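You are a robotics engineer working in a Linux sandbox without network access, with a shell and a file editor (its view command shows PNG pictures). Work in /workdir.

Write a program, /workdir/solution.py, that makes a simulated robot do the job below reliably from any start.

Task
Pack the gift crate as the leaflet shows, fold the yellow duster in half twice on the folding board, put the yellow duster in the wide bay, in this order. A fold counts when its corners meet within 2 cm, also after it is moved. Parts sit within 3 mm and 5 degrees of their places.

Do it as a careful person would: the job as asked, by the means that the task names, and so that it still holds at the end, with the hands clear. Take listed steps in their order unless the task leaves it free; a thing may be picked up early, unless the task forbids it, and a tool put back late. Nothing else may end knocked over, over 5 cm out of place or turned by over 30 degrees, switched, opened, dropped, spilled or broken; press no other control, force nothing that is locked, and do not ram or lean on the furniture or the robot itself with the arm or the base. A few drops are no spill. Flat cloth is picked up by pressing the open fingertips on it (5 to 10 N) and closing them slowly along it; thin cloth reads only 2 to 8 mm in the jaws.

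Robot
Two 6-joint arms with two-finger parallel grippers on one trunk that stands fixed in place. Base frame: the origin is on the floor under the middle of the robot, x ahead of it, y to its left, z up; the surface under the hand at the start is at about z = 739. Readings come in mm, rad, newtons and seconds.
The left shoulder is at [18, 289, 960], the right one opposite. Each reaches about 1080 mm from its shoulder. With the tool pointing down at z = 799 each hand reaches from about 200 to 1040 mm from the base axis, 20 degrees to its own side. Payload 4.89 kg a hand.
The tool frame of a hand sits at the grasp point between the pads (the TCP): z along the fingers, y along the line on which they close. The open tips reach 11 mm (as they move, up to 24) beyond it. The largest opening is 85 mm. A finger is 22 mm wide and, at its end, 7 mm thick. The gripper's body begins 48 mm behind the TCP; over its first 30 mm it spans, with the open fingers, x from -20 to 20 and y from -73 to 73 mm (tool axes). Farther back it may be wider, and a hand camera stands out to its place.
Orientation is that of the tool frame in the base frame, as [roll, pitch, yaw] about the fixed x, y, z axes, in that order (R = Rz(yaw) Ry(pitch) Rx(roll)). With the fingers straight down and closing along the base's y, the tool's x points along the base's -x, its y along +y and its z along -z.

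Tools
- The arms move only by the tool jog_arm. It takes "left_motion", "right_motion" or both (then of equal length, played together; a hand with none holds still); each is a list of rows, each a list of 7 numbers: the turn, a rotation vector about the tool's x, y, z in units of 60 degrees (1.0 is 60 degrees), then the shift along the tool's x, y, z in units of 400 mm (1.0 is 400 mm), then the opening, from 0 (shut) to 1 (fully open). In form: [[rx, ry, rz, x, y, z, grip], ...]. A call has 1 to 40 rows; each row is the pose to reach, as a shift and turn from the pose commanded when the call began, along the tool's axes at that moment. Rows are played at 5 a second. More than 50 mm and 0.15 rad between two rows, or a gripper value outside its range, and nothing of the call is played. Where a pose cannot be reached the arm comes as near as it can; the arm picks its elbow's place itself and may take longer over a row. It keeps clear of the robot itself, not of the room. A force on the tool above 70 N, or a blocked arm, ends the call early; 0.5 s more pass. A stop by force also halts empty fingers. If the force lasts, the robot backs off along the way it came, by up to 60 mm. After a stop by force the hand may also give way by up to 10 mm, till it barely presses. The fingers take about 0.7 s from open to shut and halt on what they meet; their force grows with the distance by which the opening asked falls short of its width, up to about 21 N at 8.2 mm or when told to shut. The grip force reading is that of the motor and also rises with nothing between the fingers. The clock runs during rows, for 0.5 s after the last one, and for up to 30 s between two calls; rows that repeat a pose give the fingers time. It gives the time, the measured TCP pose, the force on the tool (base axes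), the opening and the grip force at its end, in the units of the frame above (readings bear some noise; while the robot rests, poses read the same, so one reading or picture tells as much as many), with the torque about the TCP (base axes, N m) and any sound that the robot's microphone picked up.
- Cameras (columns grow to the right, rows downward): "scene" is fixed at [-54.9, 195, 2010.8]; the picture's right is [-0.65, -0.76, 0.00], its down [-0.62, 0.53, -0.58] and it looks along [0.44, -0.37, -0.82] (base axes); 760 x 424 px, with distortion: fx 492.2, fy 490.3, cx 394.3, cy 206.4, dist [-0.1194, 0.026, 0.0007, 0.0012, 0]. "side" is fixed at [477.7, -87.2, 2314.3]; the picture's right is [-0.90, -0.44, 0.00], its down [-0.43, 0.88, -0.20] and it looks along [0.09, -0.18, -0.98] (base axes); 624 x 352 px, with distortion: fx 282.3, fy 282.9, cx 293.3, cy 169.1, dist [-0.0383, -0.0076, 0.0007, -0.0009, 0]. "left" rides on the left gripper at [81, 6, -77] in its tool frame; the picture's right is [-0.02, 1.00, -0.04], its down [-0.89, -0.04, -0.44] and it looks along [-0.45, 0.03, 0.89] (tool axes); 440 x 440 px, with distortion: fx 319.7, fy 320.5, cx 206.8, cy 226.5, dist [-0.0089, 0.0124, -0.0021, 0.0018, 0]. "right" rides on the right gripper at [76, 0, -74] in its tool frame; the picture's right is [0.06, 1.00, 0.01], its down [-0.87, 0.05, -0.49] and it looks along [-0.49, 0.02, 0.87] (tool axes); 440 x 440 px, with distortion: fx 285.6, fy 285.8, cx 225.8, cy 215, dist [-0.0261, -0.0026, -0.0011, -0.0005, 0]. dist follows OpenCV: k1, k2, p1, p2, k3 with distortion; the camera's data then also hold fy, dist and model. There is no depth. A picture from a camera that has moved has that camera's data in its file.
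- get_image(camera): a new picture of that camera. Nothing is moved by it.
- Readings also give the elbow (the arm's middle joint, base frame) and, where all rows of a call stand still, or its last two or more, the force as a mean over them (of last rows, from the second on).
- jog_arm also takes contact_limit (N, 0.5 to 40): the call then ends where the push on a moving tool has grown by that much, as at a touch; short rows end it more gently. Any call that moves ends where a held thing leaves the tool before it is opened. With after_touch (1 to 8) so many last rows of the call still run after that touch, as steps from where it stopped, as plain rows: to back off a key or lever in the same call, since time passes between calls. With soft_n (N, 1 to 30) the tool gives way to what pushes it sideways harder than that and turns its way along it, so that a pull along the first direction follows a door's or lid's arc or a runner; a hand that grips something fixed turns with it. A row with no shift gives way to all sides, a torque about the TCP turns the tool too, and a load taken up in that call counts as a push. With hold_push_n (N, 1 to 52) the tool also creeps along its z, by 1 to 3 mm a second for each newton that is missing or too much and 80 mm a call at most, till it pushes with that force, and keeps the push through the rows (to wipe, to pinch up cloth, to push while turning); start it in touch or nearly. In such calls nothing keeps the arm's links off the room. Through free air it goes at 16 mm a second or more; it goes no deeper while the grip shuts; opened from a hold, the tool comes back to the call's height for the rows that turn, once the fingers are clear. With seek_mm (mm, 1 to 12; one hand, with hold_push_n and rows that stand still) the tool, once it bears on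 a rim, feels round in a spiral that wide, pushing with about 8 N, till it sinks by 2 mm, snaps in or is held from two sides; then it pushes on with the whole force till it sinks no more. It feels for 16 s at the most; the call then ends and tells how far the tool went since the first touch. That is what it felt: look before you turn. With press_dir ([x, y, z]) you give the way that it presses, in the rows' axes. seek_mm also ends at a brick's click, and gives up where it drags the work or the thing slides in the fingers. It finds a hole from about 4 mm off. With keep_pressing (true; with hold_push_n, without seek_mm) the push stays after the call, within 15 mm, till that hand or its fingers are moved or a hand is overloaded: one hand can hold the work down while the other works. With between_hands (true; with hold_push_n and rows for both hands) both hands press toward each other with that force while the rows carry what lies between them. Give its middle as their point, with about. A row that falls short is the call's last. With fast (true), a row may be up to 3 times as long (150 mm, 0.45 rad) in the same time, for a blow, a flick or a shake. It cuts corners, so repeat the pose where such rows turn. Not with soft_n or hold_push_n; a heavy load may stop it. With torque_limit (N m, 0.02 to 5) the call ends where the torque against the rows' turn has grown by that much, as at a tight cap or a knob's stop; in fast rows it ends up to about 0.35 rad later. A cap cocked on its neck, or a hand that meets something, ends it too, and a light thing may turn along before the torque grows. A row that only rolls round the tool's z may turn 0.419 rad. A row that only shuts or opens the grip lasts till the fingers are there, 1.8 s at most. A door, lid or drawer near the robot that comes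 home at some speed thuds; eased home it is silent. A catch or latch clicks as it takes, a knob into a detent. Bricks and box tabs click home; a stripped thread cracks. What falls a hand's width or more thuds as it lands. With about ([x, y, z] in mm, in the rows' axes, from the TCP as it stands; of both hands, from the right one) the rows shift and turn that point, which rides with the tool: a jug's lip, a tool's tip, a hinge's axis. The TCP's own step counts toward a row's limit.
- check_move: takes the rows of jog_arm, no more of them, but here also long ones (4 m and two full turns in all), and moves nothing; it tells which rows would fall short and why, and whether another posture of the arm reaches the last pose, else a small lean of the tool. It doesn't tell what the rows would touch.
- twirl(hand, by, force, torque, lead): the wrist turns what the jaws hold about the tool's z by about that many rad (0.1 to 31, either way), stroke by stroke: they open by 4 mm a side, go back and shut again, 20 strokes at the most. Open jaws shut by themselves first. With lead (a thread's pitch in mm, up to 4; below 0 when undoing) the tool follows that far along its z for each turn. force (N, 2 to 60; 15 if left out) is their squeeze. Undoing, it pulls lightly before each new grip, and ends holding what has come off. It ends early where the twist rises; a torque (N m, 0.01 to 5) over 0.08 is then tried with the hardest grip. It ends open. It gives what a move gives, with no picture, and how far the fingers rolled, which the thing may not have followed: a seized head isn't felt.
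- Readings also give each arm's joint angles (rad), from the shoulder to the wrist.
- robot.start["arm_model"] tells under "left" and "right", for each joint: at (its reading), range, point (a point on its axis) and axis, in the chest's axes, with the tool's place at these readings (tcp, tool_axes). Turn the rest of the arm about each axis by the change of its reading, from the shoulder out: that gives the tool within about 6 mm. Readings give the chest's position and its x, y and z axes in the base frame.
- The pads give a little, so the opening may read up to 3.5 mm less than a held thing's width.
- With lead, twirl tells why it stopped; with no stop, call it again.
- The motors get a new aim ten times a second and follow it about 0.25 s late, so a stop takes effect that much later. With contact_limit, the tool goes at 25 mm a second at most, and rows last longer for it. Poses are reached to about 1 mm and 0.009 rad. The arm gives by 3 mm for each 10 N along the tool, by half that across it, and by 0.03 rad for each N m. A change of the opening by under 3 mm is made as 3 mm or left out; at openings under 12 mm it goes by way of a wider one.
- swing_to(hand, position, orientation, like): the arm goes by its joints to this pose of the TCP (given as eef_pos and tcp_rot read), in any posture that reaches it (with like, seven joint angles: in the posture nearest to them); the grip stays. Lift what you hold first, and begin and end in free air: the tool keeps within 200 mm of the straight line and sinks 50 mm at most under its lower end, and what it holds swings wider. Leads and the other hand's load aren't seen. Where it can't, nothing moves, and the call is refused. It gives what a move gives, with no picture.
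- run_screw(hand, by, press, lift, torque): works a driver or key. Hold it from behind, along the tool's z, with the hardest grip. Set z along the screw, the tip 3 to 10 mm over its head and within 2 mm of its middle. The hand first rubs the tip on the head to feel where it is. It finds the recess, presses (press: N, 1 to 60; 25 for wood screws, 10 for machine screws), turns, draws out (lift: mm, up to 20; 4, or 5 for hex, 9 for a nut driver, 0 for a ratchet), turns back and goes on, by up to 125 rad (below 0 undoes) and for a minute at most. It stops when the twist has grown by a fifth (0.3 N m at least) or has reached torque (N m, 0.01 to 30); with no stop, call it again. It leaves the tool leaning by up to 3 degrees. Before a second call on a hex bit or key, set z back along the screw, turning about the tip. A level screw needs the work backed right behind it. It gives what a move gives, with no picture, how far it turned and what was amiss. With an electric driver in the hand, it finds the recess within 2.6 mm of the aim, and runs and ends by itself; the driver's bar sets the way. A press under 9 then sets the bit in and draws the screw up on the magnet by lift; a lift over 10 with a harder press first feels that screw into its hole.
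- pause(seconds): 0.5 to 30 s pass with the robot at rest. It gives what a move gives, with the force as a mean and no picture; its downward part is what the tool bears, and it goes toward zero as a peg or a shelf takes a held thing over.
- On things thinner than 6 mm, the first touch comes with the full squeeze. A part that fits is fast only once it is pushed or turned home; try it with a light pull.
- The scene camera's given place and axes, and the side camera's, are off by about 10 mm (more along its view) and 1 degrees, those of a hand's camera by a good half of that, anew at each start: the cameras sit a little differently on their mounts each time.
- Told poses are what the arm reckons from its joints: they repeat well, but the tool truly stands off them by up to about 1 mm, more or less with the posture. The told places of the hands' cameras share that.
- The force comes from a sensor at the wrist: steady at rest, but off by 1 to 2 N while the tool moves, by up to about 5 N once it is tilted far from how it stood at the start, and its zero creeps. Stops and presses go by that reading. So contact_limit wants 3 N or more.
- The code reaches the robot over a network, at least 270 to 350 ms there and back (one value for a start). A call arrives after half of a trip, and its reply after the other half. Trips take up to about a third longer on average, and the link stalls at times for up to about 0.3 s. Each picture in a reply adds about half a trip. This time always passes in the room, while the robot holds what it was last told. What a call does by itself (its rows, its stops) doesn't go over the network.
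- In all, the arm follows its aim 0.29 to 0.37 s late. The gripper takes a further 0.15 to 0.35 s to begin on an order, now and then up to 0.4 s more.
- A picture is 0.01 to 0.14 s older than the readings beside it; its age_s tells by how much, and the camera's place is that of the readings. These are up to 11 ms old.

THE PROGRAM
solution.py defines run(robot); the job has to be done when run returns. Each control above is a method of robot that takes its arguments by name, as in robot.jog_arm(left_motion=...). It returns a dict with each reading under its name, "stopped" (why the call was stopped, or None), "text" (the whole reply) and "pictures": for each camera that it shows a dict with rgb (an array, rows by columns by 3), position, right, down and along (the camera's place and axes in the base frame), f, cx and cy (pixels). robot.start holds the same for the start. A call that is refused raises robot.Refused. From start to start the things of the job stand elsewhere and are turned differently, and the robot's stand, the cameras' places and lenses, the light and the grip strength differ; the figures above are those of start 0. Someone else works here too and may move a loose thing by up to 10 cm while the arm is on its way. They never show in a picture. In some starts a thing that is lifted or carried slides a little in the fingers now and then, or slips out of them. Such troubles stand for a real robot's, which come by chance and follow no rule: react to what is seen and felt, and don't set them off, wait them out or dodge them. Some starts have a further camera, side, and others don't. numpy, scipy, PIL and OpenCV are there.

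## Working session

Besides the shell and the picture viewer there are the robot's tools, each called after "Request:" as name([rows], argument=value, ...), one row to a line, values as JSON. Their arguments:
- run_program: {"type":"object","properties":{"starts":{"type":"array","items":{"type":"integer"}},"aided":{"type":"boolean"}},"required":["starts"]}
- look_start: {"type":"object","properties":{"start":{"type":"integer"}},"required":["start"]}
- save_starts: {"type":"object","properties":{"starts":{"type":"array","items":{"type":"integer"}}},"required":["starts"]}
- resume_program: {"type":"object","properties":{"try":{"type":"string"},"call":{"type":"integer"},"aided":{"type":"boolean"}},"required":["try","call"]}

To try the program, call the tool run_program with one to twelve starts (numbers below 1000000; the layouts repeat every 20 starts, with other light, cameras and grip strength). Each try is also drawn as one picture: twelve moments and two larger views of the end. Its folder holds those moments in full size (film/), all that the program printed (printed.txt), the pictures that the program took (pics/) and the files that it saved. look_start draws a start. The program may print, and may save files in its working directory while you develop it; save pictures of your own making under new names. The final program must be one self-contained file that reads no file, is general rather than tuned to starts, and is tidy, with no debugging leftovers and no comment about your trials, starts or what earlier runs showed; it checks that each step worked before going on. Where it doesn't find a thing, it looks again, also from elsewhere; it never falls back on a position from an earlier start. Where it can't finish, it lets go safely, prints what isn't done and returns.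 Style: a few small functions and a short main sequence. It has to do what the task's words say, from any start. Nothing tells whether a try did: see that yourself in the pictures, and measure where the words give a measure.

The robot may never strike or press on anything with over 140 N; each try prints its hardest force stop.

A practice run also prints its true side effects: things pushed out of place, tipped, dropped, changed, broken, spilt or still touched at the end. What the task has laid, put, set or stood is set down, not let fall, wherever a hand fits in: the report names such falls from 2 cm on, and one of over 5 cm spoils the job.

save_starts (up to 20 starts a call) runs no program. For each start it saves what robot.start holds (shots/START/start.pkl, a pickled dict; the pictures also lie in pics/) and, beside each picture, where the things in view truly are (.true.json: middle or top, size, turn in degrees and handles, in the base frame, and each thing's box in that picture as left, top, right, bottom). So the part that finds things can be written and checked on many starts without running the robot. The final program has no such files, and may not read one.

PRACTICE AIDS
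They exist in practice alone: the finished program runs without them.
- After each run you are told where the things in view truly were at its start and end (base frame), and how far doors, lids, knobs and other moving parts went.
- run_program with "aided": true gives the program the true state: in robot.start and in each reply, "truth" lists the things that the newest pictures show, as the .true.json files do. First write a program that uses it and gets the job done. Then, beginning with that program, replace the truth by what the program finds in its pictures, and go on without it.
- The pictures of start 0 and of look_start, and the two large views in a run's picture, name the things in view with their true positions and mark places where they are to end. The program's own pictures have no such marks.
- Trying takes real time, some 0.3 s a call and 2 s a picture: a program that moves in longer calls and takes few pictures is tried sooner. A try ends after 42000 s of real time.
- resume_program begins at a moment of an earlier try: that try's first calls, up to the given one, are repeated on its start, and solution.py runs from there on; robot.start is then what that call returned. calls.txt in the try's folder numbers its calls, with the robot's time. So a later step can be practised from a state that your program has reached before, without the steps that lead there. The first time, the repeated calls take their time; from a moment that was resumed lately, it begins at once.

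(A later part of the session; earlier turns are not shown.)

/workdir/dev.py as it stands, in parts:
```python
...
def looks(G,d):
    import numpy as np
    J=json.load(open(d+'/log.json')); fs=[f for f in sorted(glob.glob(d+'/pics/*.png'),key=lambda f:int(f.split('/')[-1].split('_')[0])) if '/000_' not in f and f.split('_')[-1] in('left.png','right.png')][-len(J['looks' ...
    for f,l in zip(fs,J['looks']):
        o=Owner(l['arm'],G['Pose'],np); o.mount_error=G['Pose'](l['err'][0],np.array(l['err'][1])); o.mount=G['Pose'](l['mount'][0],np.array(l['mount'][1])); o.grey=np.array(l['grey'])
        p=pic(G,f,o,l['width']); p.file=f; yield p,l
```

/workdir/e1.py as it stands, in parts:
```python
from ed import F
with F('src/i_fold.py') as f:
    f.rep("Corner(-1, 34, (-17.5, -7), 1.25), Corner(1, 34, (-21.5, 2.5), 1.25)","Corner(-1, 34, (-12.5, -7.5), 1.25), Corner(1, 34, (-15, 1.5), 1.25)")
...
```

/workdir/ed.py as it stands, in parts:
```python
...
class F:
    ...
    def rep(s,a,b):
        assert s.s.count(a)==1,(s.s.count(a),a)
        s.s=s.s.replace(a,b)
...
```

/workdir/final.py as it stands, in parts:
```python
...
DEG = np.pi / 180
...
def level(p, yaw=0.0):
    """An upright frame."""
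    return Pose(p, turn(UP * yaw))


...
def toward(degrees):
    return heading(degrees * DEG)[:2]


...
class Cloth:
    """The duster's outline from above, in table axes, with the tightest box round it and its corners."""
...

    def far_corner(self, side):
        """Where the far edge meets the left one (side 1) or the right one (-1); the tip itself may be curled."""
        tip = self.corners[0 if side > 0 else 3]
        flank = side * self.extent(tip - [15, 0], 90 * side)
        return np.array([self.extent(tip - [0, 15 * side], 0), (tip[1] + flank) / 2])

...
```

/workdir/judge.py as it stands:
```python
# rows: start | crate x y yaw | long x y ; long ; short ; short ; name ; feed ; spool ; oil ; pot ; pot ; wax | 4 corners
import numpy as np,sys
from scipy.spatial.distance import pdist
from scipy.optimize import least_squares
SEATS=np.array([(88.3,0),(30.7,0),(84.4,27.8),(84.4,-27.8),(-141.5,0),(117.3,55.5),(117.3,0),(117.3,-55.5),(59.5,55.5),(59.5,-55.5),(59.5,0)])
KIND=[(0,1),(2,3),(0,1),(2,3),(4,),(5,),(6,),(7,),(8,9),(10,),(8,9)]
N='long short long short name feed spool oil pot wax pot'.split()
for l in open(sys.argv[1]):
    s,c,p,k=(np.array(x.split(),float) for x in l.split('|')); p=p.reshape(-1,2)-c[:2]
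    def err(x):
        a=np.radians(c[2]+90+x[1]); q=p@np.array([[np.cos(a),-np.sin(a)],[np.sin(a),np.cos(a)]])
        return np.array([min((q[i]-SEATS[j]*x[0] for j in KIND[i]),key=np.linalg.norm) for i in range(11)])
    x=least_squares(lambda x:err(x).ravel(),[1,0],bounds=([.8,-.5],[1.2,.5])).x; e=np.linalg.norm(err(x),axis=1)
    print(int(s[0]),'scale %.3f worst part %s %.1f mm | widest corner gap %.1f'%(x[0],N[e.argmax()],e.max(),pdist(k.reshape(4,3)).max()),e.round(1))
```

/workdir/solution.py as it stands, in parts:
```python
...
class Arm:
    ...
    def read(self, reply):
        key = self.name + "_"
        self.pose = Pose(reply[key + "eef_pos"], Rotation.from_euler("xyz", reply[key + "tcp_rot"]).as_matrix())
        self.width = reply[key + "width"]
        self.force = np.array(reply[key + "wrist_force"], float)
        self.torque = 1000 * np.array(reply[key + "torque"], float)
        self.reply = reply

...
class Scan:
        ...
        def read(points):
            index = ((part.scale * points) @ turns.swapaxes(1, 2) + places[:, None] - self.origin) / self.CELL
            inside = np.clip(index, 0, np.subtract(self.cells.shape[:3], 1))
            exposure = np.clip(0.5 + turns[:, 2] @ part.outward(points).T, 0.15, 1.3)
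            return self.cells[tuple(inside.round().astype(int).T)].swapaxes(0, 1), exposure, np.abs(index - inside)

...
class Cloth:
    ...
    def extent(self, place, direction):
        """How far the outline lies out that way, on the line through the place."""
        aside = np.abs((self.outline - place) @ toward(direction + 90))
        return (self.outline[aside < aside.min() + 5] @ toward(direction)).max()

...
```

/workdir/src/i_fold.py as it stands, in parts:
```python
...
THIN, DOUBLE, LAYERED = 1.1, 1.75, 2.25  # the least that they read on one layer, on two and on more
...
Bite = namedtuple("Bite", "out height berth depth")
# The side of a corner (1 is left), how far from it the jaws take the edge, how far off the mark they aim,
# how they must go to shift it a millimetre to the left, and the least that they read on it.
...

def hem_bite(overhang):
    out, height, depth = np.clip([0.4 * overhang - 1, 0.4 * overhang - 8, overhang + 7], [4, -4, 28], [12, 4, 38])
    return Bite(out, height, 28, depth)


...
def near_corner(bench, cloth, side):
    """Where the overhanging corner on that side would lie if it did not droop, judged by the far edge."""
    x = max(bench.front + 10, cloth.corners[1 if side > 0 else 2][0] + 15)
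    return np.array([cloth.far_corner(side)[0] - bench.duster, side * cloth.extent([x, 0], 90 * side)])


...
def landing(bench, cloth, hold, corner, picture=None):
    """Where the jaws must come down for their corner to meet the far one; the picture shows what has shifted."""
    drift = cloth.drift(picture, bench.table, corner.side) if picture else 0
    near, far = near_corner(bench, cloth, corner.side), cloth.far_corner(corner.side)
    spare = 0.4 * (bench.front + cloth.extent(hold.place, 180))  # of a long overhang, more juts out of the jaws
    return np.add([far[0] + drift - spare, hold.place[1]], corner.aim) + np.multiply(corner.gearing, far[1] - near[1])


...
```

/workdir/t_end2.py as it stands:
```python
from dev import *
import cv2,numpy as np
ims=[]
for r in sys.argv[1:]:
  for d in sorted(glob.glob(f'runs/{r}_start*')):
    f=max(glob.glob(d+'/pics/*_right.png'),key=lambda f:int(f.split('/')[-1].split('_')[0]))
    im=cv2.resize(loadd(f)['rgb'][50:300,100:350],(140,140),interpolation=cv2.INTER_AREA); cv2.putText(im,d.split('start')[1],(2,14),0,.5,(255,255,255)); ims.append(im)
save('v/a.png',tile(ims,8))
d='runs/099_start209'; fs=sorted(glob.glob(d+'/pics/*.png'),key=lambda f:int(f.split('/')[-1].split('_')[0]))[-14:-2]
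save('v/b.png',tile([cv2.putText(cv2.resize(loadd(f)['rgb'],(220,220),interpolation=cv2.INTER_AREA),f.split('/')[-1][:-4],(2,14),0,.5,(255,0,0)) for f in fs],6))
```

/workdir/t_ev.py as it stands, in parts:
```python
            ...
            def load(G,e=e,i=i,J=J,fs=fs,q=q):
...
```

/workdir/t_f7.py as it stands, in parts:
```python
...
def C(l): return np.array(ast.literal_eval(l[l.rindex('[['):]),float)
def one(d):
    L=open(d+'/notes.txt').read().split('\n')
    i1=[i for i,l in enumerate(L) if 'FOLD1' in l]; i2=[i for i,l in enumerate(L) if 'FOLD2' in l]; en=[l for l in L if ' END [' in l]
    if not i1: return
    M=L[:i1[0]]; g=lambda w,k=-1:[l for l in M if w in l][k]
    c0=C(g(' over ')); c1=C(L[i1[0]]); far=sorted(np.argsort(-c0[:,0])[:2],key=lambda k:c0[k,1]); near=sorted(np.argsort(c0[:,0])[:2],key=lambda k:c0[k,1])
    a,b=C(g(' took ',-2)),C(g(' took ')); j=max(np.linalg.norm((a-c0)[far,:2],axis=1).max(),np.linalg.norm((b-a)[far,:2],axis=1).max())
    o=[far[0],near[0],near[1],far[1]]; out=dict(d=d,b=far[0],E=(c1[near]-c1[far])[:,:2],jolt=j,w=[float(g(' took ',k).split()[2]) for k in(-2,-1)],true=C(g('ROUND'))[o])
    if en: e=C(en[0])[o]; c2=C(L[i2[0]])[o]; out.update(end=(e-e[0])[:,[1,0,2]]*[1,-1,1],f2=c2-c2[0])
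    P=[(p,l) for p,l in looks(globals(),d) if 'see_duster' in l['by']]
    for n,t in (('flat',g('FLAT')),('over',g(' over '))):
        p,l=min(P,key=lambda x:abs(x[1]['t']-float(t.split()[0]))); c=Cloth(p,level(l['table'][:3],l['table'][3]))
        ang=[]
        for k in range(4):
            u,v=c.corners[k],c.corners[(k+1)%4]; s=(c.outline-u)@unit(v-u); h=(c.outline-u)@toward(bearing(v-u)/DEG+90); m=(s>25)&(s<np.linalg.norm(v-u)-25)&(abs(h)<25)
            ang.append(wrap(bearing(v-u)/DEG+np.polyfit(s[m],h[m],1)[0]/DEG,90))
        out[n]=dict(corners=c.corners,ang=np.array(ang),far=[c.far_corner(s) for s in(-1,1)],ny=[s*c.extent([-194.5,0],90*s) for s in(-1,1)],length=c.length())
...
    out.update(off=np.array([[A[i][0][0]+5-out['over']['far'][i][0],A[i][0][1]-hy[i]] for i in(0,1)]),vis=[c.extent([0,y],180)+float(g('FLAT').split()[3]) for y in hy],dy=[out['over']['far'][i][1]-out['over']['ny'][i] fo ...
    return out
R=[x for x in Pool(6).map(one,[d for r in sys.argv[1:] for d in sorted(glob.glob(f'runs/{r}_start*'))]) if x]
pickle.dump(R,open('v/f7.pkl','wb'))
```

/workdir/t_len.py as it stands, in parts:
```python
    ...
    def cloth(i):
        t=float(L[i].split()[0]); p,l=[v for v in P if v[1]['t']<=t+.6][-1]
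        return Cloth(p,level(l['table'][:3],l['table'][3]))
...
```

```bash
cd /workdir; cmp solution.py final_100.py; python3 - <<'E'
s=open('/workdir/t_f7.py').read()
s=s.replace("    return out\n","""    hy=[float(g('hold '+a).split()[3]) for a in('right','left')]; k=max(i for i,l in enumerate(M) if ' took ' in l)
    A=ast.literal_eval([l for l in M[k:] if 'AIM' in l][0].split('AIM ')[1])
    out.update(off=np.array([[A[i][0][0]+5-out['over']['far'][i][0],A[i][0][1]-hy[i]] for i in(0,1)]),vis=[c.extent([0,y],180)+float(g('FLAT').split()[3]) for y in hy],dy=[out['over']['far'][i][1]-out['over']['ny'][i] for i in(0,1)])
    return out
""").split("dg=lambda")[0]
open('/workdir/t_f7.py','w').write(s)
E
python3 t_f7.py 081 083 090 097 098; cat > t_f8.py <<'E'
import pickle,numpy as np
R=[x for x in pickle.load(open('v/f7.pkl','rb')) if x['jolt']<8 and not any(1.95<w<7 for w in x['w']) and '1009' not in x['d']]
print(len(R))
def fit(X,y):
    X=np.c_[np.ones(len(y)),X]; c=np.linalg.lstsq(X,y,rcond=None)[0]; h=np.diag(X@np.linalg.pinv(X)); return c.round(2).tolist(),round(np.sqrt(np.mean(((y-X@c)/(1-h))**2)),1)
for i,n in enumerate('RL'):
    F=dict(vis=[x['vis'][i] for x in R],dy=[x['dy'][i] for x in R],par=[x['b']%2 for x in R],skew=[x['over']['ang']@[.5,0,.5,-1] for x in R],flat=[x['flat']['ang']@[.5,-.5,.5,-.5] for x in R])
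    F['ramp']=np.interp(F['skew'],[1.5,4],[0,1])
    for k in(0,1):
        y=np.array([x['off'][i][k]-x['E'][i][k] for x in R])
        for names in (('vis dy','vis par','vis skew','vis flat','vis ramp','vis ramp dy','vis skew dy'),('dy','dy par','dy skew'))[k]:
            print(n,'xy'[k],names.ljust(12),*fit(np.array([F[a] for a in names.split()]).T,y))
print('vis',np.mean([x['vis'] for x in R],0))
E
python3 t_f8.py
```

```text
46
R x vis dy       [2.37, -0.9, -0.22] 4.3
R x vis par      [-0.66, -0.68, -3.06] 4.6
R x vis skew     [-2.29, -0.6, -0.77] 4.3
R x vis flat     [-3.41, -0.56, -0.86] 4.2
R x vis ramp     [-0.41, -0.69, -3.65] 4.5
R x vis ramp dy  [0.67, -0.73, -2.97, -0.21] 4.1
R x vis skew dy  [-0.57, -0.69, -0.54, -0.17] 4.1
R y dy           [-5.39, 1.1] 4.0
R y dy par       [-6.75, 1.09, 4.63] 3.4
R y dy skew      [-5.77, 1.02, 0.79] 3.4
L x vis dy       [-11.96, -0.2, 0.46] 6.5
L x vis par      [-13.66, -0.3, 9.32] 6.4
L x vis skew     [-12.53, -0.27, 1.38] 6.5
L x vis flat     [-13.69, -0.15, 1.39] 6.5
L x vis ramp     [-13.19, -0.34, 9.89] 6.3
L x vis ramp dy  [-11.11, -0.37, 6.21, 0.25] 6.3
L x vis skew dy  [-11.03, -0.29, 0.72, 0.28] 6.4
L y dy           [3.89, 1.34] 3.7
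L y dy par       [1.79, 1.13, 5.69] 3.3
L y dy skew      [3.25, 1.21, 0.52] 3.6
vis [15.5385806  18.17972416]
```

```bash
cd /workdir
cat > t_f9.py <<'E'
import numpy as np,pickle
f=lambda v:''.join('%4d'%round(x) for x in np.ravel(v))
B=dict(zip([200,201,202,203,204,205,206,207,208,209,210,211,212,213,214,215,216,217,218,219,220,222,224,229],[3,0,2,0,3,3,0,0,2,0,3,0,3,3,2,0,3,3,0,0,3,2,2,3]))
rows=[(x['b']%2,'098',x['b'],x['end'][1:,:2]) for x in pickle.load(open('v/f7.pkl','rb')) if '098' in x['d']]
for r in('099','100'):
  for l in open(f'j{r}.txt'):
    s,c,p,k=(np.array(x.split(),float) for x in l.split('|')); b=B[int(s[0])]; a=np.radians(c[2]+180)
    q=np.roll(k.reshape(4,3),-b,0)[:,:2]; rows.append((b%2,r,b,((q-q[0])@np.array([[np.cos(a),-np.sin(a)],[np.sin(a),np.cos(a)]]))[1:]))
for par in(0,1):
  for r in('098','099','100'):
    S=np.array([x[3] for x in rows if x[:2]==(par,r)]); print(par,r,len(S),'bt t tt',f(S.mean(0)),' sd',f(S.std(0)),' t-tt y',f(S[:,1,1]-S[:,2,1]),' bt y',f(S[:,0,1]))
R=[x for x in pickle.load(open('v/f7.pkl','rb')) if 'end' in x and abs(x['end']).max()<25]
for par in(0,1):
    S=[x for x in R if x['b']%2==par]
    D=np.array([[x['end'][1,1]-x['E'][0,0],x['end'][1,0]+x['E'][0,1],(x['end'][2]-x['end'][3])[1]-x['E'][1,0],(x['end'][2]-x['end'][3])[0]-x['E'][1,1]] for x in S]); print(par,'END minus F1 (Rx -Ry Lx Ly)',np.median(D,0),D.std(0).round(1))
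E
python3 t_f9.py
```

```text
0 098 9 bt t tt   -2   0   2   3  -3   6  sd    2   6   2   5   2   5  t-tt y   -3  -1  -1  -4  -6 -10   0   1   2  bt y    4   2   7   2   0 -14   0  -2   1
0 099 8 bt t tt    0   1   2   5  -2   5  sd    3   5   2   5   2   2  t-tt y   -1   1  -2  -2  -4   7  -3  -1  bt y    2   3   1   0 -11   8   5   1
0 100 6 bt t tt    0   2   6   2   1  -1  sd    3   4   2   4   2   5  t-tt y    0  -2  12   4   2   2  bt y    4  -2  -4   2   7   2
1 098 3 bt t tt    3   6   1   5  -3  16  sd    1   4   1   4   1   4  t-tt y  -11 -11 -11  bt y    2   5  11
1 099 4 bt t tt    3   5   1   1  -4  14  sd    0   3   3   2   3   3  t-tt y  -13 -16  -8 -13  bt y    7   6   0   7
1 100 6 bt t tt    1   6   0   0  -5  13  sd    2   3   2   4   3   2  t-tt y  -15 -14 -16  -9 -16  -6  bt y    6   6   1   7   8   9
0 END minus F1 (Rx -Ry Lx Ly) [ 2.  0. -3.  3.] [2.9 3.3 4.6 5.5]
1 END minus F1 (Rx -Ry Lx Ly) [ 2.   2.  -2.5  7. ] [2.1 3.7 2.4 3.5]
```

```bash
cd /workdir && cp -r src src_100 && python3 - <<'E'
from ed import F
with F('src/g_clothsee.py') as f:
    f.rep('''    def far_corner(self, side):''','''    def shear(self):
        """By how many degrees its left and right edges are turned from square with the far one."""
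        steps = np.arange(-90, 91, 15)
        edges = [[self.extent(self.middle + step * toward(out - 90), out) for out in (90, -90, 0)] for step in steps]
        return np.polyfit(steps, edges, 1)[0] @ [0.5, 0.5, -1] / DEG

    def far_corner(self, side):''')
with F('src/i_fold.py') as f:
    s=open('src/i_fold.py').read(); a=s.index('# The side of a corner'); b=s.index('\n\n\ndef hem_bite')
    f.rep(s[a:b],'''# The side of a corner (1 is left), how far from it the jaws take the edge, how far off the mark they aim, and how much
# further on sheared cloth, how they must go to shift it a millimetre to the left, and the least that they read on it.
Corner = namedtuple("Corner", "side inset aim allowance gearing least")
RIGHT_CORNER = Corner(-1, 34, (-5.5, -5.5), (-5, 3), (-0.3, 1.25), THIN)
LEFT_CORNER = Corner(1, 34, (-8.5, 2.5), (11, 1), (0.3, 1.3), THIN)
DOUBLED_CORNER = Corner(1, 54, (-12, -3.5), (0, 0), (0, 0.7), DOUBLE)''')
    f.rep('''    return np.add([far[0] + drift - spare, hold.place[1]], corner.aim) + np.multiply(corner.gearing, far[1] - near[1])''',
'''    weights = [1, np.interp(cloth.shear(), [2, 4], [0, 1]), far[1] - near[1]]
    return [far[0] + drift - spare, hold.place[1]] + np.dot(weights, [corner.aim, corner.allowance, corner.gearing])''')
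E
sed -i 's/length=c.length())/length=c.length(),shear=c.shear())/' t_f7.py; python3 t_f7.py 081 083 090 097 098; python3 - <<'E'
import pickle
R=pickle.load(open('/workdir/v/f7.pkl','rb'))
for par in(0,1): print(par,' '.join('%.1f'%v for v in sorted(x['over']['shear'] for x in R if x['b']%2==par)))
E
python3 strip.py | tail -1; python3 names.py final; awk 'length>120' final.py | wc -l
cat > t_f10.py <<'E'
from dev import *
import types
exec(open('final.py').read())
n=0
for p,l in looks(globals(),'runs/098_start1037'):
    if 'present' in l['by']:
        c=Cloth(p,level(l['table'][:3],l['table'][3])); b=types.SimpleNamespace(front=-204.5,duster=260,table=None)
        for k in ((RIGHT_CORNER,LEFT_CORNER) if c.area>50000 else (DOUBLED_CORNER,)):
            h=types.SimpleNamespace(place=np.array([-210,near_corner(b,c,k.side)[1]-k.side*k.inset])); print(round(c.shear(),1),(landing(b,c,h,k)-[5,0]).round(1))
E
python3 t_f10.py; grep AIM runs/098_start1037/notes.txt
```

```text
0 -7.1 -4.2 -3.8 -3.5 -3.5 -3.3 -3.0 -3.0 -2.5 -2.2 -1.8 -1.8 -1.6 -1.3 -1.3 -1.3 -1.2 -1.0 -1.0 -0.9 -0.9 -0.8 -0.7 -0.6 -0.4 -0.4 -0.3 -0.2 -0.2 0.1 0.1 0.2 0.3 0.9 1.9 2.2 2.5 3.0
1 3.2 3.9 4.0 4.2 4.5 4.8 4.8 4.9 4.9 5.0 5.1 5.2 5.5 5.9 5.9 5.9 6.9
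undefined {'trouble'} 2223 lines
0
-0.2 [ 32.3 -52.7]
-0.2 [ 15.8 142.6]
4.9 [ 11.4 -50.9]
4.9 [ 30.9 148.2]
-1.8 [12.8 14. ]
1096 AIM [([17.1, -53.9], [19.1, -53.9]), ([19.1, 149.2], [24.1, 149.2])]
1103 AIM [([19.1, -53.9], [20.1, -53.9]), ([24.1, 149.2], [24.1, 149.2])]
1235 AIM [([13.0, 17.5], [19.0, 17.5])]
1241 AIM [([19.0, 17.5], [21.0, 17.5])]
```

```bash
cd /workdir && python3 strip.py | tail -1 && cp final.py solution.py && diff solution.py final_100.py | grep -c '^[<>]'; ls runs | tail -1
```

```text
undefined {'trouble'} 2223 lines
21
100_start229
```

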